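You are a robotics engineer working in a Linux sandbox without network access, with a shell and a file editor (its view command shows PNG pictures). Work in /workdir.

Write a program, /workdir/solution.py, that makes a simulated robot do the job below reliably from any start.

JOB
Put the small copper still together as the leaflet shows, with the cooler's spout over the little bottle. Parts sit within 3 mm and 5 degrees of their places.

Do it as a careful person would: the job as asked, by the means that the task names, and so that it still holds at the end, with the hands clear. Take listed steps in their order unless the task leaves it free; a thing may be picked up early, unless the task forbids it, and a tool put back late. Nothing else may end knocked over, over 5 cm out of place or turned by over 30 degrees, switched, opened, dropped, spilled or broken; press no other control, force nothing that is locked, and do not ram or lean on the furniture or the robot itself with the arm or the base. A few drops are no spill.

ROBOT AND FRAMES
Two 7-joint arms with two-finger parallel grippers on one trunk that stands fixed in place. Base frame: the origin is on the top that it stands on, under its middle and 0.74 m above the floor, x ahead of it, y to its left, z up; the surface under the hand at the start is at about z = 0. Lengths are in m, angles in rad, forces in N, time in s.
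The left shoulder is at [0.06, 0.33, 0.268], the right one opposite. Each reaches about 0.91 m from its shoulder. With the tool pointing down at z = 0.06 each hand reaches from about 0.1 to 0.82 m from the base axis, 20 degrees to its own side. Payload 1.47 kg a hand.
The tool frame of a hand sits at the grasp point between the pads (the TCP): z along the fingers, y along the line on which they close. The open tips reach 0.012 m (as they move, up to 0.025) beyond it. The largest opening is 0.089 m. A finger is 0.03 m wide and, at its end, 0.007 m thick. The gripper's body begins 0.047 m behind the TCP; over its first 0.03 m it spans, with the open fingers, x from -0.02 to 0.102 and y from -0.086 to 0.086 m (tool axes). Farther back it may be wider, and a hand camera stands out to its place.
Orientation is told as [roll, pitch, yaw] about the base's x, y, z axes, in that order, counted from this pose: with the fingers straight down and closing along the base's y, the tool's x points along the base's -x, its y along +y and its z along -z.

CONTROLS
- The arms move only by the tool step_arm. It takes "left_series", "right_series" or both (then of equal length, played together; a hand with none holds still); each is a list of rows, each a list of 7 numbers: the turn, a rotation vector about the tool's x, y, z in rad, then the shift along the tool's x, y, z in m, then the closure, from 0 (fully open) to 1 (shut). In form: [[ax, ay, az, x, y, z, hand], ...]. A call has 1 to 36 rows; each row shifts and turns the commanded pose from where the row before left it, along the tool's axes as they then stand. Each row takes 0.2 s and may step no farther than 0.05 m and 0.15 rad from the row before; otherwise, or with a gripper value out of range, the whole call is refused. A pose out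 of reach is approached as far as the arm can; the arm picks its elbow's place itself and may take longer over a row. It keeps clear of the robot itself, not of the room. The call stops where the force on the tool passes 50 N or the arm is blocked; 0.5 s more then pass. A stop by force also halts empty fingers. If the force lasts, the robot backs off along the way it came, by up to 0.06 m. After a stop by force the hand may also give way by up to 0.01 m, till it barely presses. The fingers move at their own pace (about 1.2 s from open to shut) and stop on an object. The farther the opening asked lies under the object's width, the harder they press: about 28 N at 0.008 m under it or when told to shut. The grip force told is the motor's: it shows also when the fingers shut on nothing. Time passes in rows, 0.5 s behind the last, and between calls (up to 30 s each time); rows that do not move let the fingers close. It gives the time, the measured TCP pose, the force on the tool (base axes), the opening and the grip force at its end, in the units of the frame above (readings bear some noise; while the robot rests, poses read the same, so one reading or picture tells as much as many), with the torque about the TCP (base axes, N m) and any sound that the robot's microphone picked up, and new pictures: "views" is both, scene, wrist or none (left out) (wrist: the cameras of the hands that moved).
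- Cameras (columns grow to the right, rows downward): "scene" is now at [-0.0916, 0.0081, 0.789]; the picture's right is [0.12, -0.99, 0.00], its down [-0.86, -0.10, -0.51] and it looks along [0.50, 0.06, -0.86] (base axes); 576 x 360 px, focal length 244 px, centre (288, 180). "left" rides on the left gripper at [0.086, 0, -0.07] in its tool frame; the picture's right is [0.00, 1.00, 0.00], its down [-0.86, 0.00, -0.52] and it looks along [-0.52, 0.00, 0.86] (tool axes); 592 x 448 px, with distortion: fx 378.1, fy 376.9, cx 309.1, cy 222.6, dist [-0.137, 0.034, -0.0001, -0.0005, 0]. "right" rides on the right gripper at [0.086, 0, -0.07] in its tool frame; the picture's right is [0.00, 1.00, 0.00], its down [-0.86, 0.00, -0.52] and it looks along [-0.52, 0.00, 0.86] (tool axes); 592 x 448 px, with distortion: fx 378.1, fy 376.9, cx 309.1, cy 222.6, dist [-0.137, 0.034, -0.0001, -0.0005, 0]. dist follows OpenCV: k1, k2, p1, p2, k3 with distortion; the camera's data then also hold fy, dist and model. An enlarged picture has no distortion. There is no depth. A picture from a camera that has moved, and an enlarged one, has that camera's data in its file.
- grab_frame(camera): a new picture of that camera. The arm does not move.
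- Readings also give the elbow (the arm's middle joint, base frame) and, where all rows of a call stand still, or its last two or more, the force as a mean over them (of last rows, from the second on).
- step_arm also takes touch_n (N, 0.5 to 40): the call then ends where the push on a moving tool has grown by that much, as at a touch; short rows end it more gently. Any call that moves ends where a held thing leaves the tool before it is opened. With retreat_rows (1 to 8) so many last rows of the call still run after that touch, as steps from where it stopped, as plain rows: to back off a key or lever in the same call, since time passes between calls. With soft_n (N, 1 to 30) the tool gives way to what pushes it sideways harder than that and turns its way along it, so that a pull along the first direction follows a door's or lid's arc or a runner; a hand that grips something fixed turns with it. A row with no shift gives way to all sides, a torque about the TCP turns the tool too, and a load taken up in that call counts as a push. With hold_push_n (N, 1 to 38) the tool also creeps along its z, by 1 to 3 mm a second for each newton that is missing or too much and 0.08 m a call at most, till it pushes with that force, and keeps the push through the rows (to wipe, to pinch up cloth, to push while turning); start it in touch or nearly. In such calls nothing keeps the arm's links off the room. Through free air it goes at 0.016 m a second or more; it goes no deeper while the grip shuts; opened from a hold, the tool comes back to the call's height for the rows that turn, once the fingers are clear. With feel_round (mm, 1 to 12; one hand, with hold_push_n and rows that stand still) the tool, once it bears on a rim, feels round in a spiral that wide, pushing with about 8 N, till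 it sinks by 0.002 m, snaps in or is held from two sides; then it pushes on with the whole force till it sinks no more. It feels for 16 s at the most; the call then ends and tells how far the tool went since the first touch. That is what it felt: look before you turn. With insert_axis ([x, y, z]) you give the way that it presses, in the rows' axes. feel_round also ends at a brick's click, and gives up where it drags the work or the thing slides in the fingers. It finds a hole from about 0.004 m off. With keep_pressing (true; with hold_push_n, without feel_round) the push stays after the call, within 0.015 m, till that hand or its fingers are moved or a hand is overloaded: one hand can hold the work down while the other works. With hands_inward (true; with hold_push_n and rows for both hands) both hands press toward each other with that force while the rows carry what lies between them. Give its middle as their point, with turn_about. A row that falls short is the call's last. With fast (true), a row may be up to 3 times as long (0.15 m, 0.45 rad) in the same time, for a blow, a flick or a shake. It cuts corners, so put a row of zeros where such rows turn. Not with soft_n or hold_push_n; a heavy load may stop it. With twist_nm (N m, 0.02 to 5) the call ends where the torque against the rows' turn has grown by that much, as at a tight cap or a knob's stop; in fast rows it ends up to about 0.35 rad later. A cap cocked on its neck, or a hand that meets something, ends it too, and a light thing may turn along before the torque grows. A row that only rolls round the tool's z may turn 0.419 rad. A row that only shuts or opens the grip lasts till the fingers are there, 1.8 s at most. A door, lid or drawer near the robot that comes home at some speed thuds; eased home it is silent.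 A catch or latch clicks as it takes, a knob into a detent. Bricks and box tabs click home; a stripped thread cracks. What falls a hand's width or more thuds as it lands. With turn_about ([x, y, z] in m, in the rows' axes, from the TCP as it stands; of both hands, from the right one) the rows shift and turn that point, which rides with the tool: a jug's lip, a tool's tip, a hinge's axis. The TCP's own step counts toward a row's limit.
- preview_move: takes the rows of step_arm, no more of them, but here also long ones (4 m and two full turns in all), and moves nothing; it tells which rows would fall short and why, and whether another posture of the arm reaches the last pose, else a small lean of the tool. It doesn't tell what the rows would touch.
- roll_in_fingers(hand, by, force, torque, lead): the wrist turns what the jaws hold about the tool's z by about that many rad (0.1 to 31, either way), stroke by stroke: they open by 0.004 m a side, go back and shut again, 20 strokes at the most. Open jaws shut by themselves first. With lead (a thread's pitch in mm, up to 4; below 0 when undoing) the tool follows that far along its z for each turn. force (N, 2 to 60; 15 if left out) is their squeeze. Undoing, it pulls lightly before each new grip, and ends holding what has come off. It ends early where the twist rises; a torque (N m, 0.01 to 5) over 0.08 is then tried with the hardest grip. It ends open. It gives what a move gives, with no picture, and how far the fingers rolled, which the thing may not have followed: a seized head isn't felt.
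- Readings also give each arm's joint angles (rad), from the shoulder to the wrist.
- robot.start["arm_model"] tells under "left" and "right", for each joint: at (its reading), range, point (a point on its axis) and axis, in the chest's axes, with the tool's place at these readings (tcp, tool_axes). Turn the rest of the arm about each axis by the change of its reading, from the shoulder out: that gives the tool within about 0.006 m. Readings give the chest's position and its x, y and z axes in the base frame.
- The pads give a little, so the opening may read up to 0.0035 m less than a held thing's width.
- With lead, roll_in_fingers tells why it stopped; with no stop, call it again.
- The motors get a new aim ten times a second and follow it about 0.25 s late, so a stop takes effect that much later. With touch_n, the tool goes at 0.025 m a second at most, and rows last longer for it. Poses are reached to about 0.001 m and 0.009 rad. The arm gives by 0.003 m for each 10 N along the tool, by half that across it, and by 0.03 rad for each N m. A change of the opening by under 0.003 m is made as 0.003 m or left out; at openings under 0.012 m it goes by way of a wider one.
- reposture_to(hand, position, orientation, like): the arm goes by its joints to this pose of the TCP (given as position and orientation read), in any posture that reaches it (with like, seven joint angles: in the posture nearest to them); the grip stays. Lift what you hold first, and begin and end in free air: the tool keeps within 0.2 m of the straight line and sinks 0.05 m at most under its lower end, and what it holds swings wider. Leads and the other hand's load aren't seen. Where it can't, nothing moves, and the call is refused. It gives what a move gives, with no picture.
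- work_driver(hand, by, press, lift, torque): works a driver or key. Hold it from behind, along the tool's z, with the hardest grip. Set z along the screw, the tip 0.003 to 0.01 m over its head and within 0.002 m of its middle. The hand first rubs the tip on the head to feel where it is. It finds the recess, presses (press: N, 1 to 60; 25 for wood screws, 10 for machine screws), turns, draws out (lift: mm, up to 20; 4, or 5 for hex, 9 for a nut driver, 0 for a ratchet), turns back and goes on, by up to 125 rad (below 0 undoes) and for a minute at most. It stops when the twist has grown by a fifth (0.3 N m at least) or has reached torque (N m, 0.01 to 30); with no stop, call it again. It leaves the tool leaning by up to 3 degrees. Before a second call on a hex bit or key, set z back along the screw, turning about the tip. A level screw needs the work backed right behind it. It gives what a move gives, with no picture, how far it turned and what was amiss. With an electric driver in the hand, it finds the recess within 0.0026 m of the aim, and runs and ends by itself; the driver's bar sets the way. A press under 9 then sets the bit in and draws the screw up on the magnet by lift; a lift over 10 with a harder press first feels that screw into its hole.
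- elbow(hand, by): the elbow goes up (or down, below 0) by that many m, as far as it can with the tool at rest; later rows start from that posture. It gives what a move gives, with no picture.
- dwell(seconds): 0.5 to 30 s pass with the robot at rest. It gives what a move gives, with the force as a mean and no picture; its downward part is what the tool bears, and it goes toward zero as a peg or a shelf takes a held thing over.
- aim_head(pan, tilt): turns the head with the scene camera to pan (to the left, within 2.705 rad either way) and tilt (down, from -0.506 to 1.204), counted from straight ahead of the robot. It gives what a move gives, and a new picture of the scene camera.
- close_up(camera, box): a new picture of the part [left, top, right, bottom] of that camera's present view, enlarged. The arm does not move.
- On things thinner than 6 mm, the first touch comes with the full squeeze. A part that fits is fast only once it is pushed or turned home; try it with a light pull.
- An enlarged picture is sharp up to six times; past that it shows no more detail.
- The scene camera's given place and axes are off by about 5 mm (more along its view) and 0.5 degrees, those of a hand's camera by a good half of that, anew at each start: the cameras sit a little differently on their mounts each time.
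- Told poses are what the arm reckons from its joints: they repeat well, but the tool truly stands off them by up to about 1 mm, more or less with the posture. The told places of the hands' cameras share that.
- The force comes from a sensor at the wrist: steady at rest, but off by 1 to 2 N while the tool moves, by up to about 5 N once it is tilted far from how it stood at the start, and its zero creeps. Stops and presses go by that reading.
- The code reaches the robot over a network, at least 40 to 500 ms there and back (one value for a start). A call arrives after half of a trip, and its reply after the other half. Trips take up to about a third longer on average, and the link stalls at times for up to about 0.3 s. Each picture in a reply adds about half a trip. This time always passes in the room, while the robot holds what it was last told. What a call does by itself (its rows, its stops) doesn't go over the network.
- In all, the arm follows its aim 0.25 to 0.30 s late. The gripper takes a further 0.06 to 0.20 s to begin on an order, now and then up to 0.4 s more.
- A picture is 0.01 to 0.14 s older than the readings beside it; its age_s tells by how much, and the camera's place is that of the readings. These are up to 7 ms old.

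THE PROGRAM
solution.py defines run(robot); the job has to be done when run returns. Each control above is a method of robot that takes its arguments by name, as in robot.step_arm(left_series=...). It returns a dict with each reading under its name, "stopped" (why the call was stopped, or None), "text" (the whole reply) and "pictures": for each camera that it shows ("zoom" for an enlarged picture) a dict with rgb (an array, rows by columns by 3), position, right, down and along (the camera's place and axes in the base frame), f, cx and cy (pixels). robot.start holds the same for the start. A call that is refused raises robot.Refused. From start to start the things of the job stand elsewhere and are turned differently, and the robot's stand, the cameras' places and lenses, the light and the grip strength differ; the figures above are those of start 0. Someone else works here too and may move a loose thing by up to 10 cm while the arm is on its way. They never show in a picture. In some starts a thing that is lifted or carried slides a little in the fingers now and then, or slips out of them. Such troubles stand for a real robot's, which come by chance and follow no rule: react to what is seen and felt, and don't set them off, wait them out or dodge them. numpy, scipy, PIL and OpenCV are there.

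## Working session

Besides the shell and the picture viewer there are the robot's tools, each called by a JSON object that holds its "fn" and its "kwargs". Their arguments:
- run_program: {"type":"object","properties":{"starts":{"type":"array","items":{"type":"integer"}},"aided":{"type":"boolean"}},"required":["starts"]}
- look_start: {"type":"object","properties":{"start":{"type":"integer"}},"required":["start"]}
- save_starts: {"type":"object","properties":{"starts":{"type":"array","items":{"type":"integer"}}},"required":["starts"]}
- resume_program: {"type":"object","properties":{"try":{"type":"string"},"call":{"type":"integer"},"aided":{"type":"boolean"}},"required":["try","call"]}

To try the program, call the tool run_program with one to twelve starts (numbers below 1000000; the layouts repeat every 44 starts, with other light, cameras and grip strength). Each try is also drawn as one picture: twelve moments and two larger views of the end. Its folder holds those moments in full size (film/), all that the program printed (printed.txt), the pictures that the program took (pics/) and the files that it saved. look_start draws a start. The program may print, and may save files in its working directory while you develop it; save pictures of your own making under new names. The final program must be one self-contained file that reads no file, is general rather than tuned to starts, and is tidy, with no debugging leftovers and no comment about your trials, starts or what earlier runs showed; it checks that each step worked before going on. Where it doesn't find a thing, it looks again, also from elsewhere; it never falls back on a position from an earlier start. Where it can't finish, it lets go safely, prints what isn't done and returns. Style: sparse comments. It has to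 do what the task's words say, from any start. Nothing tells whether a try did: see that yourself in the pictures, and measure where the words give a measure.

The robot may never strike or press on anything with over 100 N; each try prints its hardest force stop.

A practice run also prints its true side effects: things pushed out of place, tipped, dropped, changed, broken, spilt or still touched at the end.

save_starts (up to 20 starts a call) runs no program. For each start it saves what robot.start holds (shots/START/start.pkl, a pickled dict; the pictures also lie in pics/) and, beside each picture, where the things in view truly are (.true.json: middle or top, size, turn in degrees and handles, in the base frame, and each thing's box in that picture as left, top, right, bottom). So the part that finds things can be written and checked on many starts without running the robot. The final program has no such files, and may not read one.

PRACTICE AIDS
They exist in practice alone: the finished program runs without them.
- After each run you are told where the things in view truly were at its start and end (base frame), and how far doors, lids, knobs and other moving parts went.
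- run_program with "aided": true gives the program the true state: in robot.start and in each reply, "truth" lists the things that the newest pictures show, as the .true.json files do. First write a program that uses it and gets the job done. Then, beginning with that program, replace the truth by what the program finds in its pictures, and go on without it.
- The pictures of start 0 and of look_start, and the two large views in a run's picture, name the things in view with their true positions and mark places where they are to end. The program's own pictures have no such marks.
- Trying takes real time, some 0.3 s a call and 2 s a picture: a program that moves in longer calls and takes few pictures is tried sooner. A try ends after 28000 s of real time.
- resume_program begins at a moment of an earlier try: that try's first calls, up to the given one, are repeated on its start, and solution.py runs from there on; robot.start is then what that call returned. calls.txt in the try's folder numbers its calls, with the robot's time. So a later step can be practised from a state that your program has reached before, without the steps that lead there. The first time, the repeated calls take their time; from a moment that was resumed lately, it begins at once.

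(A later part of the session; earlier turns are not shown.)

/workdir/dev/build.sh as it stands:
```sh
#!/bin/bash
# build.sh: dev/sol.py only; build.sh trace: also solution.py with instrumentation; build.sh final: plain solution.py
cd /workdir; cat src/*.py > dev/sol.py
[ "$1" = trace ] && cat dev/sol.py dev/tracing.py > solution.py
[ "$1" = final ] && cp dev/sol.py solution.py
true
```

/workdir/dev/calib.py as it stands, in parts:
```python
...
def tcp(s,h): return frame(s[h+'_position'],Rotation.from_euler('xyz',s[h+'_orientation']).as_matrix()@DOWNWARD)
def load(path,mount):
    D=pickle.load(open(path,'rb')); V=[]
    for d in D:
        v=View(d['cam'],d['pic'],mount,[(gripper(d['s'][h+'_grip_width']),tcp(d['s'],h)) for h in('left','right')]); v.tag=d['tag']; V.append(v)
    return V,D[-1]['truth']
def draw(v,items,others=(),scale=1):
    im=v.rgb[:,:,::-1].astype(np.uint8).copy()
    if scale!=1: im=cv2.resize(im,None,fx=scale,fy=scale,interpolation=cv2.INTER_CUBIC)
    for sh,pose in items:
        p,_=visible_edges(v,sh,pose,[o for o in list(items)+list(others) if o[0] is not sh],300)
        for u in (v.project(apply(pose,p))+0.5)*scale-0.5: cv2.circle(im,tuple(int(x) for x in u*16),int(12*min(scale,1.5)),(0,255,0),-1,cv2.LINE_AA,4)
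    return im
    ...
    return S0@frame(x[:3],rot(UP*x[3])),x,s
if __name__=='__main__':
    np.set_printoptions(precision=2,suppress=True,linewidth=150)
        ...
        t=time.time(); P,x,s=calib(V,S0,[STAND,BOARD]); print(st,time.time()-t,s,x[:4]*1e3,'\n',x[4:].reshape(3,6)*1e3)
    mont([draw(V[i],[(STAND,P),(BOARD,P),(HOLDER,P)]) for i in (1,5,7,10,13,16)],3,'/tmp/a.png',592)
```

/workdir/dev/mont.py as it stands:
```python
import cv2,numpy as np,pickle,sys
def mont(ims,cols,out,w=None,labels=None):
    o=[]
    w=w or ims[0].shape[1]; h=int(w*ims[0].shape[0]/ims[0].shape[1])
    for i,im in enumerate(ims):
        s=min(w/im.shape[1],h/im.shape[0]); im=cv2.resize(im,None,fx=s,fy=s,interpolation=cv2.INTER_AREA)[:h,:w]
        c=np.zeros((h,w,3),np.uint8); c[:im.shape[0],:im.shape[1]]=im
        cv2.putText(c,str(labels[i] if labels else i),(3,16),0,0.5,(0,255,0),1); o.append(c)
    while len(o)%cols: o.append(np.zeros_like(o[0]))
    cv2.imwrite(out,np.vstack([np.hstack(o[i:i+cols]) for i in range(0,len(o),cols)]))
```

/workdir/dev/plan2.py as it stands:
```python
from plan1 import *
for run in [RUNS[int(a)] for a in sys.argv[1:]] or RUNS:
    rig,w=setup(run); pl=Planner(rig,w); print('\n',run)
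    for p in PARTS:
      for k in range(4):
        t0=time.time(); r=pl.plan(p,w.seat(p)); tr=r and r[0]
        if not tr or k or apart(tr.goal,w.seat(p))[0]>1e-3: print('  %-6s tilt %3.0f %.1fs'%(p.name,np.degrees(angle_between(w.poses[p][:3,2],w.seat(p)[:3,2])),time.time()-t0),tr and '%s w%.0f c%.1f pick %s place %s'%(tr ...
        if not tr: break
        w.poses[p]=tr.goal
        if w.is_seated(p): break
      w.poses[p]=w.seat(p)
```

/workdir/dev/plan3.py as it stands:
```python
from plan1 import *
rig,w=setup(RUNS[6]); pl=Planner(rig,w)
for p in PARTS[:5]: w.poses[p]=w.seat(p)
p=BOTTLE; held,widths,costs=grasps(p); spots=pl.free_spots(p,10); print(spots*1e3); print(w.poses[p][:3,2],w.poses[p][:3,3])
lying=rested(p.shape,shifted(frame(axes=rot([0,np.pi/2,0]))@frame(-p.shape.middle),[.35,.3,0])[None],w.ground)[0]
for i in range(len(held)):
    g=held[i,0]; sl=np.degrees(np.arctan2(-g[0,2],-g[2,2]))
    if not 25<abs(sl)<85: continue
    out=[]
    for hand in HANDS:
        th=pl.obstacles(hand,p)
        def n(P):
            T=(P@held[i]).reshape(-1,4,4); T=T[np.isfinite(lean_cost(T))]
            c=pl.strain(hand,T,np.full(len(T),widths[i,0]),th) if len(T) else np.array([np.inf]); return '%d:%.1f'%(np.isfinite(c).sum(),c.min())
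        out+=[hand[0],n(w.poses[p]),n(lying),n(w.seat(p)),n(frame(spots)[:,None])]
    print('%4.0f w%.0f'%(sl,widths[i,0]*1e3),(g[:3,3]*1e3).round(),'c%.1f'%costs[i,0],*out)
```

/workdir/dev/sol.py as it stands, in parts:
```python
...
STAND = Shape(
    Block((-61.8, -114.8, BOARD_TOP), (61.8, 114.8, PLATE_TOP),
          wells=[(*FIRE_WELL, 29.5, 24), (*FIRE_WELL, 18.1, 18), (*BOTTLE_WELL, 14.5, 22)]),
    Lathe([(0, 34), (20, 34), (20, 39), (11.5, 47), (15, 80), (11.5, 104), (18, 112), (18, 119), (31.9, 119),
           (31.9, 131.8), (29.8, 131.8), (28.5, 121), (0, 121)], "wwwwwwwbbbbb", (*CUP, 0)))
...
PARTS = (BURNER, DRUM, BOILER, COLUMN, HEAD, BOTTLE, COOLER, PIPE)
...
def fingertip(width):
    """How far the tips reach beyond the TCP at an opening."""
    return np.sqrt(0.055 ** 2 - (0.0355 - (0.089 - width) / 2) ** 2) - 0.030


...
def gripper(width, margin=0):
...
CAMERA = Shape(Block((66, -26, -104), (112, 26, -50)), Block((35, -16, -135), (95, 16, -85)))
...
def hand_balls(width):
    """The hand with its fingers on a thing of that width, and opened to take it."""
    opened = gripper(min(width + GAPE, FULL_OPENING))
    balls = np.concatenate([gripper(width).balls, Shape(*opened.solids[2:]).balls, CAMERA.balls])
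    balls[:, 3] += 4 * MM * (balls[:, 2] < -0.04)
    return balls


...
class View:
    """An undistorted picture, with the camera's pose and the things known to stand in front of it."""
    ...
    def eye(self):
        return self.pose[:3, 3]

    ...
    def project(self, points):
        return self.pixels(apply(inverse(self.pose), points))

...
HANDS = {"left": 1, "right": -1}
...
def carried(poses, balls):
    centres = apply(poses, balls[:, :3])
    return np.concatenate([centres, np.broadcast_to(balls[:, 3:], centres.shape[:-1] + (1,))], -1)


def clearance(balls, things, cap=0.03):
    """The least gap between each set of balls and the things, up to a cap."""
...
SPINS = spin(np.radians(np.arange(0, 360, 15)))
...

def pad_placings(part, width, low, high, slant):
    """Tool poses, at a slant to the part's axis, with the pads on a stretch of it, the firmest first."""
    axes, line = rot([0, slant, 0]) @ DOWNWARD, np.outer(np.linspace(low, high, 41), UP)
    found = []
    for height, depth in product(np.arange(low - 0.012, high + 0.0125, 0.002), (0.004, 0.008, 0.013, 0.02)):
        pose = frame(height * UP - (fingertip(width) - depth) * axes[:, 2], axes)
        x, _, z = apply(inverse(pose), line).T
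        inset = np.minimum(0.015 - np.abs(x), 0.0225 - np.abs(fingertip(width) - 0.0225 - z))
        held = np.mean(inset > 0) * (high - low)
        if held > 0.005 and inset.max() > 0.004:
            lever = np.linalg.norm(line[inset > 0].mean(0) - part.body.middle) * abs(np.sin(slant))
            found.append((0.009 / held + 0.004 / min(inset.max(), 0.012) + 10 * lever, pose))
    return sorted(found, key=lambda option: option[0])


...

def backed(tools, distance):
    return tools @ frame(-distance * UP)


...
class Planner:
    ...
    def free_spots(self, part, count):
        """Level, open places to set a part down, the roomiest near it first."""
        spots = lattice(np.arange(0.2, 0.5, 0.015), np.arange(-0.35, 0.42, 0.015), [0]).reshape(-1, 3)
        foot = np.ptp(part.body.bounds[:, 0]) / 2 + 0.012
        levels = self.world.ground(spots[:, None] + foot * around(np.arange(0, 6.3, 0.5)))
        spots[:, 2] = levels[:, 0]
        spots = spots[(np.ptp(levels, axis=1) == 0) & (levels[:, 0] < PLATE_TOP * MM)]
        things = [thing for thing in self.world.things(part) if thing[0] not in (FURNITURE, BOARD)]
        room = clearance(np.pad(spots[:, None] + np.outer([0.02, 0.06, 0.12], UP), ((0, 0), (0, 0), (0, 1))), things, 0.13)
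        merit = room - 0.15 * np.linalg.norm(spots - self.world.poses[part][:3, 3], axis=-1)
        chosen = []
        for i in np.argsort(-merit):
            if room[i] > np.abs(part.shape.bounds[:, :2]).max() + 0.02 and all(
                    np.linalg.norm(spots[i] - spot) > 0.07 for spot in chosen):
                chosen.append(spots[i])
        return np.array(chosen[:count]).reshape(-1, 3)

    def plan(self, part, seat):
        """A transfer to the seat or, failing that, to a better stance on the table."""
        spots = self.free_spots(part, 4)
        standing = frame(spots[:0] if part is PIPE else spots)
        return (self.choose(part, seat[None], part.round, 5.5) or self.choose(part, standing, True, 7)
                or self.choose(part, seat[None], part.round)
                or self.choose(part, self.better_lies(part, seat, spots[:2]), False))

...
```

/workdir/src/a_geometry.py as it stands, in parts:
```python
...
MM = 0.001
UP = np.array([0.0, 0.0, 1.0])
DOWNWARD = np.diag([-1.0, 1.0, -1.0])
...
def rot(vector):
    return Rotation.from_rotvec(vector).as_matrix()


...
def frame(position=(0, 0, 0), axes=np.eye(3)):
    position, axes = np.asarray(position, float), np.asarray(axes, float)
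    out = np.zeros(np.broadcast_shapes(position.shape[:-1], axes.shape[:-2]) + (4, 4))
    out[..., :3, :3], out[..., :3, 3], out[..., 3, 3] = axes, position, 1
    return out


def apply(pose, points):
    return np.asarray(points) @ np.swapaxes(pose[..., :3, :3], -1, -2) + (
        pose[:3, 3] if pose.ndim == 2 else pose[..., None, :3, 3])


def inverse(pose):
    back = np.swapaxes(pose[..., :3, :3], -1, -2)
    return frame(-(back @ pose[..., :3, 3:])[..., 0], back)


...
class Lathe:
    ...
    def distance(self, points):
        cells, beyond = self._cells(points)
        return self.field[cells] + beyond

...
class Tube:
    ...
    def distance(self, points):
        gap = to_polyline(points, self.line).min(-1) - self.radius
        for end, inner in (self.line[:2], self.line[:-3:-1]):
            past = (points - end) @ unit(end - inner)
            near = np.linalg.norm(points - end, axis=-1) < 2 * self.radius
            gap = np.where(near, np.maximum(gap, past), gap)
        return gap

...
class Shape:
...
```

```bash
cd /workdir && cat > dev/ed.py <<'E'
def sub(f,a,b):
    f=f if '/' in f else __import__('glob').glob('/workdir/src/%s_*.py'%f)[0]
    s=open(f).read(); assert s.count(a)==1,(f,a,s.count(a)); open(f,'w').write(s.replace(a,b))
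def between(f,a,b,new):
    f=f if '/' in f else __import__('glob').glob('/workdir/src/%s_*.py'%f)[0]
    s=open(f).read(); assert s.count(a)==1,(f,a,s.count(a)); i=s.index(a); j=s.index(b,i) if b else len(s); open(f,'w').write(s[:i]+new+s[j:])
E
cd dev; python3 - <<'E'
from ed import *
between('h','def pad_placings','def backed','''def pad_placings(part, width, low, high, slant, depth):
    """Tool poses with the pads on a stretch of a part and their tips that far past its axis, the firmest first."""
    axes, line = rot([0, slant, 0]) @ DOWNWARD, np.outer(np.linspace(low, high, 41), UP)
    found = []
    for height in np.arange(low - 0.012, high + 0.0125, 0.002):
        pose = frame(height * UP - (fingertip(width) - depth) * axes[:, 2], axes)
        x, _, z = apply(inverse(pose), line).T
        inset = np.minimum(0.015 - np.abs(x), 0.0225 - np.abs(fingertip(width) - 0.0225 - z))
        held = np.mean(inset > 0) * (high - low)
        if held > 0.005 and inset.max() > 0.004:
            lever = np.linalg.norm(line[inset > 0].mean(0) - part.body.middle) * abs(np.sin(slant))
            found.append((0.009 / held + 0.004 / min(inset.max(), 0.012) + 10 * lever, pose))
    return sorted(found, key=lambda option: option[0])


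@lru_cache(None)
def grasps(part):
    """Ways to hold a part, each at every spin about its axis: tool poses in its frame, finger openings and costs."""
    found = []
    for (radius, low, high), slant in product(part.grips, np.radians(np.arange(-180, 180, 15))):
        width, kept = round(2 * radius, 4), []
        balls = np.concatenate([gripper(width).balls, CAMERA.balls])
        needed = balls[:, 3] + np.where(balls[:, 2] < -0.03, 5 * MM, -0.4 * MM)
        for depth in (0.013, 0.008, 0.004, 0):
            before = len(kept)
            for cost, pose in pad_placings(part, width, low, high, slant, depth):
                distinct = all(np.linalg.norm(pose[:3, 3] - other) > (3.5 if i < before else 7) * MM
                               for i, other in enumerate(kept))
                if len(kept) < before + 3 and distinct and np.all(part.body.distance(apply(pose, balls[:, :3])) > needed):
                    kept.append(pose[:3, 3])
                    costs = np.full(len(SPINS), cost)
                    if not part.round:
                        tube = [(Shape(part.shape.solids[1]), np.eye(4))]
                        costs[clearance(carried(SPINS @ pose, hand_balls(width)), tube, 3 * MM) < 2 * MM] = np.inf
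                    found.append((SPINS @ pose, [width] * len(SPINS), costs))
    return tuple(map(np.array, zip(*found)))


''')
sub('h',"things, 0.13)","things, 0.2)")
sub('h',"merit = room - 0.15 *","merit = room - 0.08 *")
sub('h',"> 0.07 for spot","> 0.09 for spot")
sub('h',"self.free_spots(part, 4)","self.free_spots(part, 6)")
E
cd ..; bash dev/build.sh; python3 dev/plan3.py | awk 'NR<12 || ($0 !~ /l 0:inf 0:inf.*r 0:inf 0:inf/)';(python3 dev/plan2.py 0 3 4 8 > /tmp/p1.txt 2>&1 &) ; python3 dev/plan2.py 5 6 7 2>&1 | tail -40; sleep 15; cat /tmp/p1.txt
```

```text
[[ 320.  340.   12.]
 [ 410.  340.   12.]
 [ 485.  400.    0.]
 [ 200. -185.    0.]
 [ 260.  415.    0.]
 [ 200.  205.    0.]
 [ 455.  250.   12.]
 [ 290.  250.   12.]
 [ 200.  -95.    0.]
 [ 290. -185.   12.]]
[-1.    0.01 -0.05] [ 0.23 -0.26  0.02]
 -75 w28 [-20.   0.  29.] c1.0 l 1:2.2 2:2.7 0:inf 0:inf r 0:inf 1:3.9 0:inf 0:inf
 -75 w28 [-20.   0.  21.] c1.1 l 1:1.8 2:2.7 0:inf 0:inf r 0:inf 1:3.9 0:inf 0:inf
 -75 w28 [-20.   0.  37.] c1.1 l 1:2.7 2:2.7 0:inf 0:inf r 0:inf 1:3.9 0:inf 0:inf
 -60 w28 [-21.   0.  32.] c1.3 l 0:inf 2:2.8 0:inf 0:inf r 0:inf 1:4.0 0:inf 0:inf
 -60 w28 [-21.   0.  24.] c1.4 l 0:inf 2:2.8 0:inf 0:inf r 0:inf 1:3.9 0:inf 0:inf
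 -60 w28 [-21.   0.  16.] c1.4 l 0:inf 2:2.7 0:inf 0:inf r 0:inf 1:3.9 0:inf 0:inf
  60 w28 [18.  0. 34.] c0.9 l 0:inf 1:0.8 0:inf 61:0.5 r 0:inf 0:inf 0:inf 14:0.9
  60 w28 [18.  0. 26.] c1.0 l 0:inf 1:0.8 0:inf 0:inf r 0:inf 0:inf 0:inf 0:inf
  60 w28 [18.  0. 18.] c1.0 l 0:inf 1:0.7 0:inf 0:inf r 0:inf 0:inf 0:inf 0:inf
  60 w28 [21.  0. 32.] c1.3 l 0:inf 3:0.3 0:inf 57:0.6 r 0:inf 1:3.9 0:inf 12:1.0
  60 w28 [21.  0. 24.] c1.4 l 0:inf 3:0.3 0:inf 0:inf r 0:inf 1:3.8 0:inf 0:inf
  60 w28 [21.  0. 16.] c1.4 l 0:inf 3:0.2 0:inf 0:inf r 0:inf 1:3.7 0:inf 0:inf
  75 w28 [16.  0. 28.] c0.8 l 0:inf 1:1.2 0:inf 21:0.7 r 0:inf 0:inf 0:inf 1:2.9
  75 w28 [16.  0. 36.] c0.8 l 0:inf 1:1.1 0:inf 28:0.3 r 0:inf 0:inf 0:inf 3:2.1
  75 w28 [16.  0. 20.] c0.9 l 0:inf 1:1.2 0:inf 0:inf r 0:inf 0:inf 0:inf 0:inf
  75 w28 [20.  0. 29.] c1.0 l 1:2.2 3:0.4 0:inf 21:0.6 r 0:inf 1:3.8 0:inf 1:3.0
  75 w28 [20.  0. 21.] c1.1 l 1:1.8 3:0.5 0:inf 0:inf r 0:inf 1:3.8 0:inf 0:inf
  75 w28 [20.  0. 37.] c1.1 l 1:2.7 3:0.4 0:inf 28:0.3 r 0:inf 1:3.8 0:inf 3:2.0
  75 w16 [16.  0. 68.] c1.7 l 0:inf 1:1.0 0:inf 42:0.0 r 0:inf 0:inf 0:inf 7:1.0

 runs/010_start38
  bottle tilt  93 21.4s l w28 c2.9 pick (166 -261 35) lean 14 to 29 cam 0 place (415 334 47) lean 14 to 74 cam 45
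  bottle tilt  93 5.6s l w28 c4.7 pick (410 320 47) lean 34 to -120 cam -138 place (326 346 44) lean 60 to 75 cam -105
  bottle tilt   0 6.2s l w16 c2.3 pick (320 325 84) lean 0 to -180 cam 180 place (268 -55 94) lean 0 to -180 cam -180
  cooler tilt  91 18.9s r w18 c5.7 pick (65 -129 40) lean 31 to 180 cam 6 place (240 -255 118) lean 60 to -45 cam -45
  cooler tilt   0 2.3s l w54 c1.5 pick (227 -240 71) lean 15 to 120 cam -60 place (327 -49 180) lean 15 to 90 cam -90

 runs/009_start0
  burner tilt  91 14.1s l w35 c1.9 pick (521 314 37) lean 14 to -173 cam 8 place (481 410 37) lean 14 to -128 cam 53
  burner tilt  91 4.1s l w10 c6.0 pick (502 437 33) lean 16 to 53 cam 53 place (338 427 49) lean 75 to 135 cam -45
  burner tilt   0 1.0s l w10 c2.3 pick (350 415 52) lean 0 to -180 cam -0 place (359 74 70) lean 0 to -180 cam 0
  bottle tilt  93 26.1s l w28 c3.2 pick (199 -257 36) lean 3 to -177 cam -1 place (409 339 47) lean 3 to -132 cam 44
  bottle tilt  93 8.0s l w28 c5.0 pick (404 334 46) lean 18 to -135 cam -136 place (265 432 37) lean 75 to 120 cam -60
  bottle tilt   0 8.7s l w16 c2.5 pick (280 420 72) lean 15 to 45 cam -135 place (313 -53 94) lean 15 to 150 cam -30

 runs/009_start19
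  burner tilt  30 8.1s r w35 c3.6 pick (174 235 41) lean 20 to -106 cam -32 place (254 -129 45) lean 30 to 120 cam 120
  burner tilt   0 2.0s l w10 c2.3 pick (260 -140 64) lean 0 to -180 cam 15 place (310 125 70) lean 0 to -180 cam 15
  head   tilt  91 36.1s l w58 c2.4 pick (131 -1 36) lean 6 to -95 cam 5 place (499 342 37) lean 6 to -140 cam -40
  head   tilt  91 3.0s l w18 c4.0 pick (454 386 38) lean 64 to 127 cam -4 place (301 120 267) lean 30 to -150 cam -150
```

```bash
cd /workdir && bash dev/build.sh trace
```

```text
(no output)
```

{"fn": "run_program", "kwargs": {"starts": [35], "aided": true}}

```text
start 35: the program ran to its end; ended at 641 s after 413 calls; force stops 0; side effects: none; picture: runs/011_start35/film.png
truly, at the start (base frame, m): spirit burner middle [0.255, 0.088, 0.034], turned 169.0 degrees; fire drum middle [0.252, 0.318, 0.04], turned -179.0 degrees; copper boiler middle [0.42, 0.255, 0.054], turned -90.0 degrees; brass lavender column middle [0.327, 0.281, 0.038], turned 80.0 degrees; copper onion head middle [0.305, -0.105, 0.049], turned -90.0 degrees; little bottle middle [0.197, -0.187, 0.03], turned 109.0 degrees; copper cooler middle [0.313, -0.25, 0.06], turned -90.0 degrees; swan neck pipe middle [0.44, -0.185, 0.061], turned -90.0 degrees; still stand middle [0.355, 0.065, 0.072], turned -90.0 degrees; still board middle [0.365, 0.065, 0.032], turned -90.0 degrees; still leaflet middle [0.61, -0.173, 0.133], turned -91.0 degrees
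truly, at the end (base frame, m): spirit burner middle [0.359, 0.126, 0.04], turned 173.0 degrees; fire drum middle [0.36, 0.125, 0.052], turned -176.0 degrees; copper boiler middle [0.359, 0.125, 0.112], turned -88.0 degrees; brass lavender column middle [0.359, 0.125, 0.168], turned 129.0 degrees; copper onion head middle [0.305, -0.105, 0.049], turned -90.0 degrees; little bottle middle [0.197, -0.187, 0.03], turned 109.0 degrees; copper cooler middle [0.313, -0.25, 0.06], turned -90.0 degrees; swan neck pipe middle [0.44, -0.185, 0.061], turned -90.0 degrees
truly, parts that move: fruit cabinet fifth third drawer slides from 0 (shut) to 296 (open) mm: 0 at the start, 0 to 0 on the way, 0 at the end
Not in place: column, head, bottle, cooler, pipe
```

```bash
cd /workdir; grep -n "" runs/011_start35/log.txt | sed -n 14,110p | cut -d: -f2- | cut -c1-190
```

```text
  82  22 search ['bottle', 'drum', 'boiler', 'column', 'cooler', 'head', 'burner'] views [0, 1, 2, 3, 4, 5, 6, 7, 8]
 100  22   found bottle (196.5 -186.1 0.1) tilt 1.7 to -79 score 0.82  |err [-0.3  0.1  0.1] tilt 0 yaw 109.0
 100  22   found drum (252.3 318.5 11.9) tilt 0.5 to -5 score 1.08  |err [ 0.5  0.5 -0.5] tilt 0 yaw -179.0
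 100  22   found boiler (420.2 255.1 12.3) tilt 0.4 to 20 score 0.94  |err [0.5 0.2 0.1] tilt 0 yaw -90.0
 100  22   found column (327.9 281.4 11.0) tilt 1.3 to 68 score 0.92  |err [ 1.2  1.  -1. ] tilt 0 yaw 80.0
 100  22   found cooler (329.8 -250.0 11.7) tilt 0.3 to -109 score 0.81  |err [ 0.4 -0.2 -0.3] tilt 0 yaw -90.0
 100  22   found head (305.5 -105.5 12.6) tilt 0.5 to 108 score 0.98  |err [ 0.4 -0.2  0.6] tilt 0 yaw -90.0
 100  22   found burner (255.6 87.8 12.5) tilt 1.2 to 141 score 0.83  |err [0.2 0.1 0.2] tilt 0 yaw 169.0
 121  23 stock pipe 0.93 drum 1.19 head 1.04 boil 1.07 colu 1.10 burn 1.14 cool 1.12 bott 0.92 | undone 8
 125  23 PLAN burner 4s r w10 c2.3 pick (255 88 65) lean 1 to 141 cam 144 place (360 125 70) lean 0 to -180 cam 150
 127  24     grip r 30 ->30.4 F [0.1 0.4 0.1]
 133  25     go r 23  (254 89 140) lean 1 to 141 cam 144 off [ 0.4 -0.5 -0.8] mm [-0.   0.3 -0.2] deg F [-0.1  0.3  0. ] w30.4 
 135  26   refine #10 burner sup 0.64 (254.7 89.4 13.6) tilt 1.2 to 170 moved [-0.9  1.6  1.1] mm [ 0.5 -0.2  0. ] deg  |err [-0.7  1.5  1.3] tilt 0 yaw 169.0
 136  27     go r 1  (252 90 131) lean 1 to 170 cam 144 off [ 0.1  0.2 -0.3] mm [ 0.1 -0.1 -0.2] deg F [0.  0.1 0.4] w30.4 
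 140  28     go r 2 {'touch_n': 5} (254 90 66) lean 1 to 170 cam 144 off [-0.2 -0.7 -0.7] mm [ 0.1 -0.1 -0.2] deg F [ 0.1  0.  -0.2] w30.4 
 143  29     grip r 0 ->9.2 F [ 0.1 -0.2 -0.1]
 145  30     go r 1  (254 90 96) lean 1 to 170 cam 144 off [-0.2 -0.8 -0.8] mm [ 0.1 -0.1 -0.2] deg F [ 0.   0.3 -0.5] w9.2 
 153  31     go r 18  (360 125 105) lean 0 to -180 cam 150 off [ 0.3 -1.  -1.1] mm [-0.1  0.1 -0.1] deg F [ 0.1  0.2 -0.5] w9.2 
 155  32   gauge #11 burner sup 0.73 in tool [ 1.7  0.4 -0. ] mm [0.6 0.9 0. ] deg  |err [-1.6  2.1  1.7] tilt 1 yaw 175.0
 155  32   seat [-0.9  1.3  0. ] mm [0. 0. 0.] deg
 156  33     go r 1  (359 125 105) lean 1 to -179 cam 150 off [ 0.1 -1.3 -0.8] mm [-0.1  0.1 -0.1] deg F [ 0.1  0.3 -0.5] w9.2 
 159  34     go r 1 {'touch_n': 5} (359 125 86) lean 1 to -179 cam 150 off [-0.  -1.5 -0.9] mm [-0.1  0.1 -0.1] deg F [ 0.2  0.4 -0.6] w9.2 
 163  35       STOP step_arm stopped in row 12 (right hand): the force on the tool changed by as much as was asked; the commanded pose now lies on the row's line, as far along as the tool go
 163  35     go r 17 {'touch_n': 4} (359 125 62) lean 1 to -179 cam 150 off [ 0.3 -0.6  9.5] mm [-0.1  0.1 -0.1] deg F [0.  0.3 0.5] w9.2 SHORT
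 163  35   lower True [ 0.3 -0.6  1.5] mm [-0.1  0.1 -0.1] deg F [0.  0.3 0.5]
 166  36     grip r 30 ->29.6 F [0.  0.3 0.2]
 169  37     go r 2 {'touch_n': 12} (358 125 147) lean 1 to 173 cam 150 off [-0.2  0.1 -0.2] mm [ 0.1 -0.1  0. ] deg F [-0.3  0.2  0.1] w29.6 
 170  38   refine #12 burner sup 0.69 (358.3 126.2 23.6) tilt 1.0 to 156 moved [-1.   0.6  4.1] mm [-0.3 -1.   0. ] deg  |err [-3.   2.3  5.3] tilt 0 yaw 175.0
 170  38 PUT burner NOT SEATED [-1.7  1.3  5.6] mm [-0.5 -0.8 14.9] deg
 177  39     go r 24  (280 -550 400) lean 0 to -180 cam 94 off [-0.8 -0.8 -2. ] mm [ 0.1 -0.2  0.1] deg F [ 0.   0.2 -0.1] w29.6 
 178  40 stock pipe 0.94 drum 1.19 head 1.04 boil 1.07 colu 1.10 cool 1.13 bott 0.91 burn 1.08 | undone 8
 180  40 PLAN burner 2s l w10 c2.0 pick (357 127 76) lean 1 to 156 cam 15 place (360 125 70) lean 0 to -180 cam 15
 182  41     grip l 30 ->30.4 F [-0.1 -0.2  0.4]
 188  42     go l 21  (356 127 151) lean 1 to 156 cam 15 off [-0.  -0.1 -0.7] mm [ 0.2  0.1 -0.1] deg F [-0.2 -0.2  0.3] w30.4 
 190  43   refine #14 burner sup 0.76 (361.5 123.9 20.7) tilt 1.5 to 15 moved [ 3.2 -2.3 -3. ] mm [ 0.   2.3 -0. ] deg  |err [1.1 0.  2.4] tilt 0 yaw 175.0
 191  44     go l 1  (364 125 138) lean 2 to 15 cam 15 off [-0.4  0.2 -0.4] mm [ 0.2  0.  -0.2] deg F [-0.1 -0.5  0.6] w30.4 
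 195  45     go l 2 {'touch_n': 5} (363 124 73) lean 2 to 15 cam 15 off [-0.2  0.5 -1.1] mm [ 0.2  0.  -0.1] deg F [-0.1 -0.2  0.4] w30.4 
 198  46     grip l 0 ->9.2 F [ 0.  -0.1  0.3]
 200  47     go l 1  (363 124 108) lean 2 to 15 cam 15 off [-0.   0.8 -1.4] mm [ 0.1  0.  -0.1] deg F [ 0.  -0.1 -0.3] w9.2 
 203  48     go l 6  (360 125 105) lean 0 to -180 cam 15 off [-0.3  1.  -1.1] mm [0.1 0.1 0.1] deg F [ 0.  -0.1 -0.3] w9.2 
 204  49   gauge #15 burner sup 0.71 in tool [0.2 0.4 0.5] mm [-0.2  1.1  0. ] deg  |err [0.5 0.6 1.2] tilt 1 yaw 173.0
 204  49   seat [ 0.6 -0.   0. ] mm [0. 0. 0.] deg
 206  50     go l 1  (361 125 106) lean 1 to 3 cam 15 off [-0.3  0.7 -0.8] mm [0.  0.  0.1] deg F [-0.1 -0.2  0. ] w9.2 
 208  51     go l 1 {'touch_n': 5} (361 125 87) lean 1 to 3 cam 15 off [-0.   0.5 -1.1] mm [0.  0.  0.1] deg F [-0.1  0.  -0.1] w9.2 
 214  52       STOP step_arm stopped in row 12 (left hand): the force on the tool changed by as much as was asked; the commanded pose now lies on the row's line, as far along as the tool got
 214  52     go l 17 {'touch_n': 4} (361 125 63) lean 1 to 3 cam 15 off [-0.2  1.1  8.9] mm [0.  0.  0.1] deg F [-0.2 -0.1  0.9] w9.2 SHORT
 214  52   lower True [-0.2  1.1  0.9] mm [0.  0.  0.1] deg F [-0.2 -0.1  0.9]
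 216  53     grip l 30 ->29.6 F [-0.3 -0.3  0.4]
 221  54     go l 2 {'touch_n': 12} (362 126 147) lean 1 to 0 cam 15 off [-0.2 -1.   0.4] mm [ 0.1 -0.  -0. ] deg F [-0.1 -0.2  0.2] w29.6 
 222  55   refine #16 burner sup 0.72 (359.9 125.7 20.7) tilt 1.4 to 9 moved [-0.4 -0.4  1.8] mm [-0.3  1.4  0. ] deg  |err [ 1.4 -0.3  2.4] tilt 0 yaw 173.0
 222  55 PUT burner seated [-0.1  0.8  2.7] mm [-0.   1.4 15.1] deg
 228  56     go l 21  (280 550 400) lean 0 to -180 cam -94 off [ 0.5 -0.2  0.6] mm [ 0.1 -0.   0.2] deg F [-0.1 -0.3  0.3] w29.6 
 229  57 stock pipe 0.93 drum 1.19 head 1.05 boil 1.07 colu 1.09 cool 1.13 bott 0.91 burn 1.19 | undone 7
 236  57 PLAN drum 7s l w58 c2.1 pick (258 320 60) lean 15 to 11 cam 12 place (365 126 73) lean 15 to 15 cam 15
 237  58     grip l 78 ->77.2 F [-0.2 -0.2  0.6]
 243  59     go l 20  (278 324 133) lean 15 to 11 cam 12 off [-0.7 -0.6  0.1] mm [ 0.1  0.2 -0. ] deg F [-0.3 -0.1  0.2] w77.2 
 245  60   refine #18 drum sup 0.74 (252.3 317.8 11.8) tilt 0.3 to -2 moved [-0.  -0.7 -0.1] mm [-0.  -0.2  0. ] deg  |err [ 0.4 -0.2 -0.6] tilt 0 yaw -179.0
 246  61     go l 1  (275 322 123) lean 15 to 12 cam 12 off [-0.2 -0.3  0.5] mm [ 0.2  0.1 -0. ] deg F [-0.3  0.2  0.4] w77.2 
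 251  62     go l 2 {'touch_n': 5} (258 319 60) lean 15 to 12 cam 12 off [-0.2 -0.3  0.5] mm [0.1 0.  0. ] deg F [-0.1 -0.2  0.5] w77.2 
 255  63     grip l 0 ->58.0 F [-0.2 -0.2  0.8]
 257  64     go l 1  (258 319 90) lean 15 to 12 cam 12 off [-0.5 -0.3  0.2] mm [ 0.1 -0.1  0. ] deg F [-0.1 -0.2 -0.6] w58.0 
 263  65     go l 12  (365 126 113) lean 15 to 15 cam 15 off [-0.7 -0.4 -0.4] mm [-0.1  0.  -0.3] deg F [-0.2 -0.1 -0.7] w58.0 
 265  66   gauge #19 drum sup 0.70 in tool [0.7 0.3 0.4] mm [-0.3 -0.1  0.1] deg  |err [ 0.9  0.4 -0.3] tilt 0 yaw -176.0
 265  66   seat [0.5 0.1 0. ] mm [0. 0. 0.] deg
 266  67     go l 1  (365 126 113) lean 15 to 14 cam 15 off [-0.2 -0.5  0. ] mm [ 0.1  0.  -0.3] deg F [-0.2 -0.1 -0.7] w58.0 
 269  68     go l 1 {'touch_n': 5} (365 126 89) lean 15 to 14 cam 15 off [-0.6 -0.3 -0.5] mm [ 0.1  0.1 -0.3] deg F [-0.3  0.  -0.4] w58.0 
 276  69       STOP step_arm stopped in row 13 (left hand): the force on the tool changed by as much as was asked; the commanded pose now lies on the row's line, as far along as the tool got
 276  69     go l 17 {'touch_n': 4} (365 126 65) lean 15 to 14 cam 15 off [ 0.4 -0.5  7.5] mm [ 0.1  0.1 -0.3] deg F [-0.2  0.   0.6] w58.0 SHORT
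 276  69   lower True [ 0.4 -0.5 -0.5] mm [ 0.1  0.1 -0.3] deg F [-0.2  0.   0.6]
 278  70     grip l 78 ->77.2 F [-0.4 -0.1  0.5]
 282  71     go l 2 {'touch_n': 12} (384 130 145) lean 15 to 13 cam 15 off [-0.5  0.6  0.4] mm [0. 0. 0.] deg F [-0.5 -0.2 -0.2] w77.2 
 284  72   refine #20 drum sup 0.73 (360.7 124.0 23.8) tilt 0.0 to 129 moved [ 0.  -0.5  0.2] mm [-0.1 -0.2  0. ] deg  |err [ 0.7  0.1 -0.6] tilt 0 yaw -176.0
 284  72 PUT drum seated [ 0.7 -0.9 -0.3] mm [-0.  -0.  74.7] deg
 290  73     go l 21  (280 550 400) lean 0 to -180 cam -94 off [-2.3  0.1 -1.2] mm [-0.2 -0.   0.2] deg F [-0.3 -0.2  0.3] w77.2 
 291  74 stock pipe 0.93 head 1.05 boil 1.08 colu 1.13 cool 1.13 bott 0.91 burn 0.84 drum 1.28 | undone 6
 293  74 PLAN boiler 2s l w53 c0.8 pick (421 255 95) lean 0 to 20 cam 10 place (360 125 156) lean 0 to -180 cam 15
 294  75     grip l 73 ->73.2 F [-0.3  0.   0.4]
 298  76     go l 19  (421 256 170) lean 0 to 20 cam 10 off [-1.5  0.1 -0.1] mm [-0.2 -0.2  0.2] deg F [-0.4 -0.2  0.4] w73.2 
 300  77   refine #22 boiler sup 0.58 (420.0 254.6 12.2) tilt 0.2 to -27 moved [-0.1 -0.6 -0.1] mm [ 0.2 -0.3 -0. ] deg  |err [ 0.1 -0.5 -0. ] tilt 0 yaw -90.0
 301  78     go l 1  (420 254 160) lean 0 to -27 cam 10 off [-1.3  0.1 -0.6] mm [0.1 0.  0.2] deg F [-0.1  0.1  0.4] w73.2 
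 305  79     go l 2 {'touch_n': 5} (420 254 95) lean 0 to -27 cam 10 off [-1.  -0.2 -0. ] mm [ 0.  -0.   0.2] deg F [ 0.  -0.1  0.7] w73.2 
 310  80     grip l 0 ->52.0 F [0.1 0.1 0.7]
 312  81     go l 1  (420 254 125) lean 0 to -27 cam 10 off [-1.1  0.  -0.5] mm [ 0.  -0.   0.2] deg F [-0.1 -0.5 -1.5] w52.0 
 317  82     go l 10  (360 125 186) lean 0 to -180 cam 15 off [-0.8  0.5 -0.3] mm [-0.2 -0.2  0.2] deg F [-0.1  0.  -1.7] w52.0 
 319  83   gauge #23 boiler sup 0.66 in tool [0.9 0.3 0.4] mm [-0.2 -0.1  0. ] deg  |err [ 0.3 -0.7 -0.1] tilt 0 yaw -86.0
 319  83   seat [ 0.7 -0.8  0. ] mm [0. 0. 0.] deg
 322  84     go l 1  (360 124 186) lean 0 to -98 cam 15 off [-0.4  0.6 -0.3] mm [ 0.  -0.1  0.2] deg F [ 0.   0.  -1.7] w52.0 
 325  85     go l 1 {'touch_n': 5} (360 124 172) lean 0 to -98 cam 15 off [-0.2  0.4 -0.4] mm [ 0.  -0.1  0.2] deg F [-0.2  0.  -1.4] w52.0 
 332  86       STOP step_arm stopped in row 16 (left hand): the force on the tool changed by as much as was asked; the commanded pose now lies on the row's line, as far along as the tool got
 332  86     go l 17 {'touch_n': 4} (360 124 148) lean 0 to -98 cam 15 off [-0.1  0.8  5.5] mm [ 0.  -0.1  0.2] deg F [-0.1 -0.1 -1.7] w52.0 SHORT
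 332  86   lower True [-0.1  0.8 -2.5] mm [ 0.  -0.1  0.2] deg F [-0.1 -0.1 -1.7]
 334  87     grip l 73 ->72.8 F [-0.1  0.   0.3]
 340  88     go l 2 {'touch_n': 12} (359 124 229) lean 0 to -128 cam 15 off [ 0.2 -0.   0.3] mm [0. 0. 0.] deg F [-0.2 -0.2  0.4] w72.8 
 341  89   refine #24 boiler sup 0.63 (361.1 123.7 70.0) tilt 0.2 to 120 moved [ 0.3 -1.2 -0.3] mm [-0.2  0.1 -0. ] deg  |err [ 0.  -0.2 -0.2] tilt 0 yaw -86.0
 341  89 PUT boiler NOT SEATED [ 1.1 -1.2 -2.8] mm [-0.2 -0.1 15.2] deg
 349  90     go l 20  (280 550 400) lean 0 to -180 cam -94 off [-0.4  0.  -0.6] mm [-0.1  0.  -0.1] deg F [-0.2 -0.1  0.3] w72.8 
 350  91 stock pipe 0.93 head 1.08 colu 1.16 cool 1.12 bott 0.90 burn 1.00 drum 1.00 boil 1.15 | undone 6
```

```bash
cd /workdir && cat > dev/see.py <<'E'
import sys,glob; sys.path.insert(0,'dev')
from calib import *
BY={p.name:p for p in PARTS}
np.set_printoptions(precision=1,suppress=True,linewidth=170)
def rundir(r): return r if '/' in r else glob.glob('/workdir/runs/'+r.replace(':','_start')+('' if ':' in r else '_*'))[0]
def views_of(r):
    D=pickle.load(open(rundir(r)+'/views.pkl','rb')); last=D[-1]['mount']
    for d in D:
        pic=dict(d['pic'],rgb=cv2.imdecode(d['pic']['rgb'],1)); s=d['s']
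        masks=[(gripper(max(0,round(s[h+'_grip_width'],4)),1),tcp(s,h)) for h in HANDS]+[(CAMERA,tcp(s,h)) for h in HANDS if h!=d['cam']]
        d['view']=View(d['cam'],pic,last,masks); d['tool']=tcp(s,d['cam']) if d['cam']!='scene' else None
    return D
def show(d,crop=True,overlay=True):
    v=d['view']; items={BY[n]:p for n,p in d['poses'].items()}; focus=None
    for f in d['fits']: items[BY[f[1]]]=f[3]; focus=(BY[f[1]],f[3])
    it=[(p.shape,x) for p,x in items.items()]+([(STAND,d['stand'])] if d['stand'] is not None else [])
    k=2 if crop and focus else 1
    im=draw(v,it if overlay else [],scale=k)
    if crop and focus:
        c=apply(focus[1],focus[0].shape.middle); u=v.project(c)*k; r=int(k*1.35*focus[0].shape.radius*v.f/np.linalg.norm(c-v.eye))
        im=np.pad(im,((2*r,2*r),(2*r,2*r),(0,0)))[int(u[1])+r:int(u[1])+3*r,int(u[0])+r:int(u[0])+3*r]
    return im
if __name__=='__main__':
    D=views_of(sys.argv[1]); a=[x for x in sys.argv[2:] if x[0]!='-']; o=[x for x in sys.argv[2:] if x[0]=='-']
    ims=[show(D[int(n)],'-w' not in o,'-r' not in o) for n in a]; c=min(len(ims),3 if len(ims)!=4 else 2)
    mont(ims,c,'/tmp/a.png',{1:900,2:600,3:460}[c],a)
E
python3 dev/see.py 011 10 11 12 14 15 16; grep -E "PUT|PLAN|lower|gauge|refine" runs/011_start35/log.txt | sed -n 28,60p | cut -c1-170
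```

```text
 389 103   lower True [-0.2  0.2 -2.2] mm [-0.1  0.1  0.2] deg F [ 0.  -0.1 -1.6]
 396 106   refine #28 boiler sup 0.63 (360.8 123.7 69.9) tilt 0.1 to 116 moved [ 0.5 -0.4 -0.6] mm [ 0.  -0.2  0. ] deg  |err [-0.3 -0.2 -0.3] tilt 0 yaw -86.0
 396 106 PUT boiler NOT SEATED [ 0.8 -1.2 -2.9] mm [-0.1 -0.  15.2] deg
 405 108 PLAN boiler 2s l w53 c0.8 pick (361 124 153) lean 0 to 116 cam 15 place (360 125 156) lean 0 to -180 cam 15
 415 111   refine #30 boiler sup 0.63 (360.8 124.0 69.9) tilt 0.1 to 103 moved [0.  0.3 0.1] mm [-0.  0. -0.] deg  |err [-0.2  0.1 -0.3] tilt 0 yaw -86.0
 433 117   gauge #31 boiler sup 0.66 in tool [-0.1  0.8  0. ] mm [-0.2 -0.3  0. ] deg  |err [0.3 0.  0.3] tilt 0 yaw -86.0
 447 120   lower True [-0.1 -0.6 -2.1] mm [-0.2  0.1  0. ] deg F [-0.3  0.1 -1.6]
 456 123   refine #32 boiler sup 0.63 (361.1 123.2 70.1) tilt 0.1 to 126 moved [ 0.7  0.  -0.5] mm [ 0.2 -0.2  0. ] deg  |err [ 0.1  0.2 -0.1] tilt 0 yaw -87.0
 456 123 PUT boiler NOT SEATED [ 1.1 -1.7 -2.6] mm [-0.1 -0.  15. ] deg
 465 125 PLAN boiler 2s l w53 c0.8 pick (361 123 153) lean 0 to 126 cam 15 place (360 125 156) lean 0 to -180 cam 15
 476 128   refine #34 boiler sup 0.64 (361.1 123.1 70.1) tilt 0.1 to 64 moved [-0.  -0.1 -0.1] mm [ 0.   0.1 -0. ] deg  |err [ 0.1  0.2 -0.1] tilt 0 yaw -87.0
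 494 134   gauge #35 boiler sup 0.66 in tool [-1.6  1.1  0.2] mm [-0.3 -0.4 -0. ] deg  |err [ 0.1 -0.3  0.3] tilt 0 yaw -87.0
 508 137   lower True [ 0.2  0.6 -2.3] mm [ 0.3  0.1 -0.1] deg F [-0.1  0.1 -1.4]
 517 140   refine #36 boiler sup 0.62 (361.8 125.0 70.3) tilt 0.2 to 52 moved [ 1.  -0.  -0.1] mm [-0.4  0.   0. ] deg  |err [-0.1 -0.9  0.1] tilt 0 yaw -87.0
 517 140 PUT boiler NOT SEATED [ 1.8  0.1 -2.5] mm [-0.1  0.1 14.9] deg
 527 142 PLAN boiler 1s l w53 c0.8 pick (362 125 153) lean 0 to 52 cam 15 place (360 125 156) lean 0 to -180 cam 15
 535 145   refine #38 boiler sup 0.63 (361.6 125.1 70.3) tilt 0.1 to 135 moved [-0.2  0.1  0. ] mm [ 0.1 -0.1  0. ] deg  |err [-0.4 -0.9  0.1] tilt 0 yaw -87.0
 553 151   gauge #39 boiler sup 0.66 in tool [-0.1  0.1  0.3] mm [ 0.1 -0.4  0. ] deg  |err [-0.5 -0.2  0.2] tilt 0 yaw -87.0
 567 154   lower True [ 0.   0.  -2.3] mm [-0.3 -0.3 -0.4] deg F [ 0.   0.1 -1.6]
 576 157   refine #40 boiler sup 0.63 (361.5 123.3 70.0) tilt 0.1 to 121 moved [ 0.4 -0.3 -0.5] mm [ 0.2  0.2 -0. ] deg  |err [ 0.4 -0.6 -0.2] tilt 0 yaw -87.0
 576 157 PUT boiler NOT SEATED [ 1.5 -1.6 -2.7] mm [-0.1 -0.  14.6] deg
 586 159 PLAN boiler 1s l w53 c0.8 pick (361 123 153) lean 0 to 121 cam 15 place (360 125 156) lean 0 to -180 cam 15
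 596 162   refine #42 boiler sup 0.63 (361.4 123.1 70.2) tilt 0.1 to 91 moved [-0.1 -0.2  0.1] mm [-0.  0. -0.] deg  |err [ 0.4 -0.8 -0. ] tilt 0 yaw -87.0
 616 168   gauge #43 boiler sup 0.66 in tool [0.5 0.5 0.2] mm [-0.3 -0.  -0. ] deg  |err [ 0.5 -0.7 -0.1] tilt 0 yaw -87.0
 630 171   lower True [-0.1 -0.6 -2. ] mm [0.2 0.2 0.2] deg F [ 0.   0.1 -1.7]
 638 174   refine #44 boiler sup 0.63 (360.8 123.5 69.9) tilt 0.0 to 114 moved [ 0.5 -0.3 -0.8] mm [-0.3 -0.2  0. ] deg  |err [-0.3 -0.5 -0.3] tilt 0 yaw -87.0
 638 174 PUT boiler NOT SEATED [ 0.8 -1.4 -2.9] mm [-0.  -0.  15.2] deg
 649 176 PLAN boiler 2s l w53 c0.8 pick (361 124 153) lean 0 to 114 cam 15 place (360 125 156) lean 0 to -180 cam 15
 658 179   refine #46 boiler sup 0.63 (360.7 123.5 70.1) tilt 0.1 to 98 moved [-0.   0.   0.2] mm [-0.1 -0.  -0. ] deg  |err [-0.3 -0.4 -0.1] tilt 0 yaw -87.0
 677 185   gauge #47 boiler sup 0.65 in tool [0.5 0.9 0.2] mm [-0.3 -0.2  0. ] deg  |err [ 0.7 -0.4  0.3] tilt 0 yaw -87.0
 692 188   lower True [-0.4 -0.1 -2.2] mm [ 0.1 -0.1  0.1] deg F [-0.1  0.1 -1.6]
 701 191   refine #48 boiler sup 0.63 (360.5 123.8 70.0) tilt 0.2 to 115 moved [ 0.1 -0.3 -0.6] mm [-0.3 -0.  -0. ] deg  |err [ 0.5 -1.1 -0.2] tilt 0 yaw -87.0
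 701 191 PUT boiler seated [ 0.6 -1.1 -2.7] mm [-0.2 -0.1 15.1] deg
```

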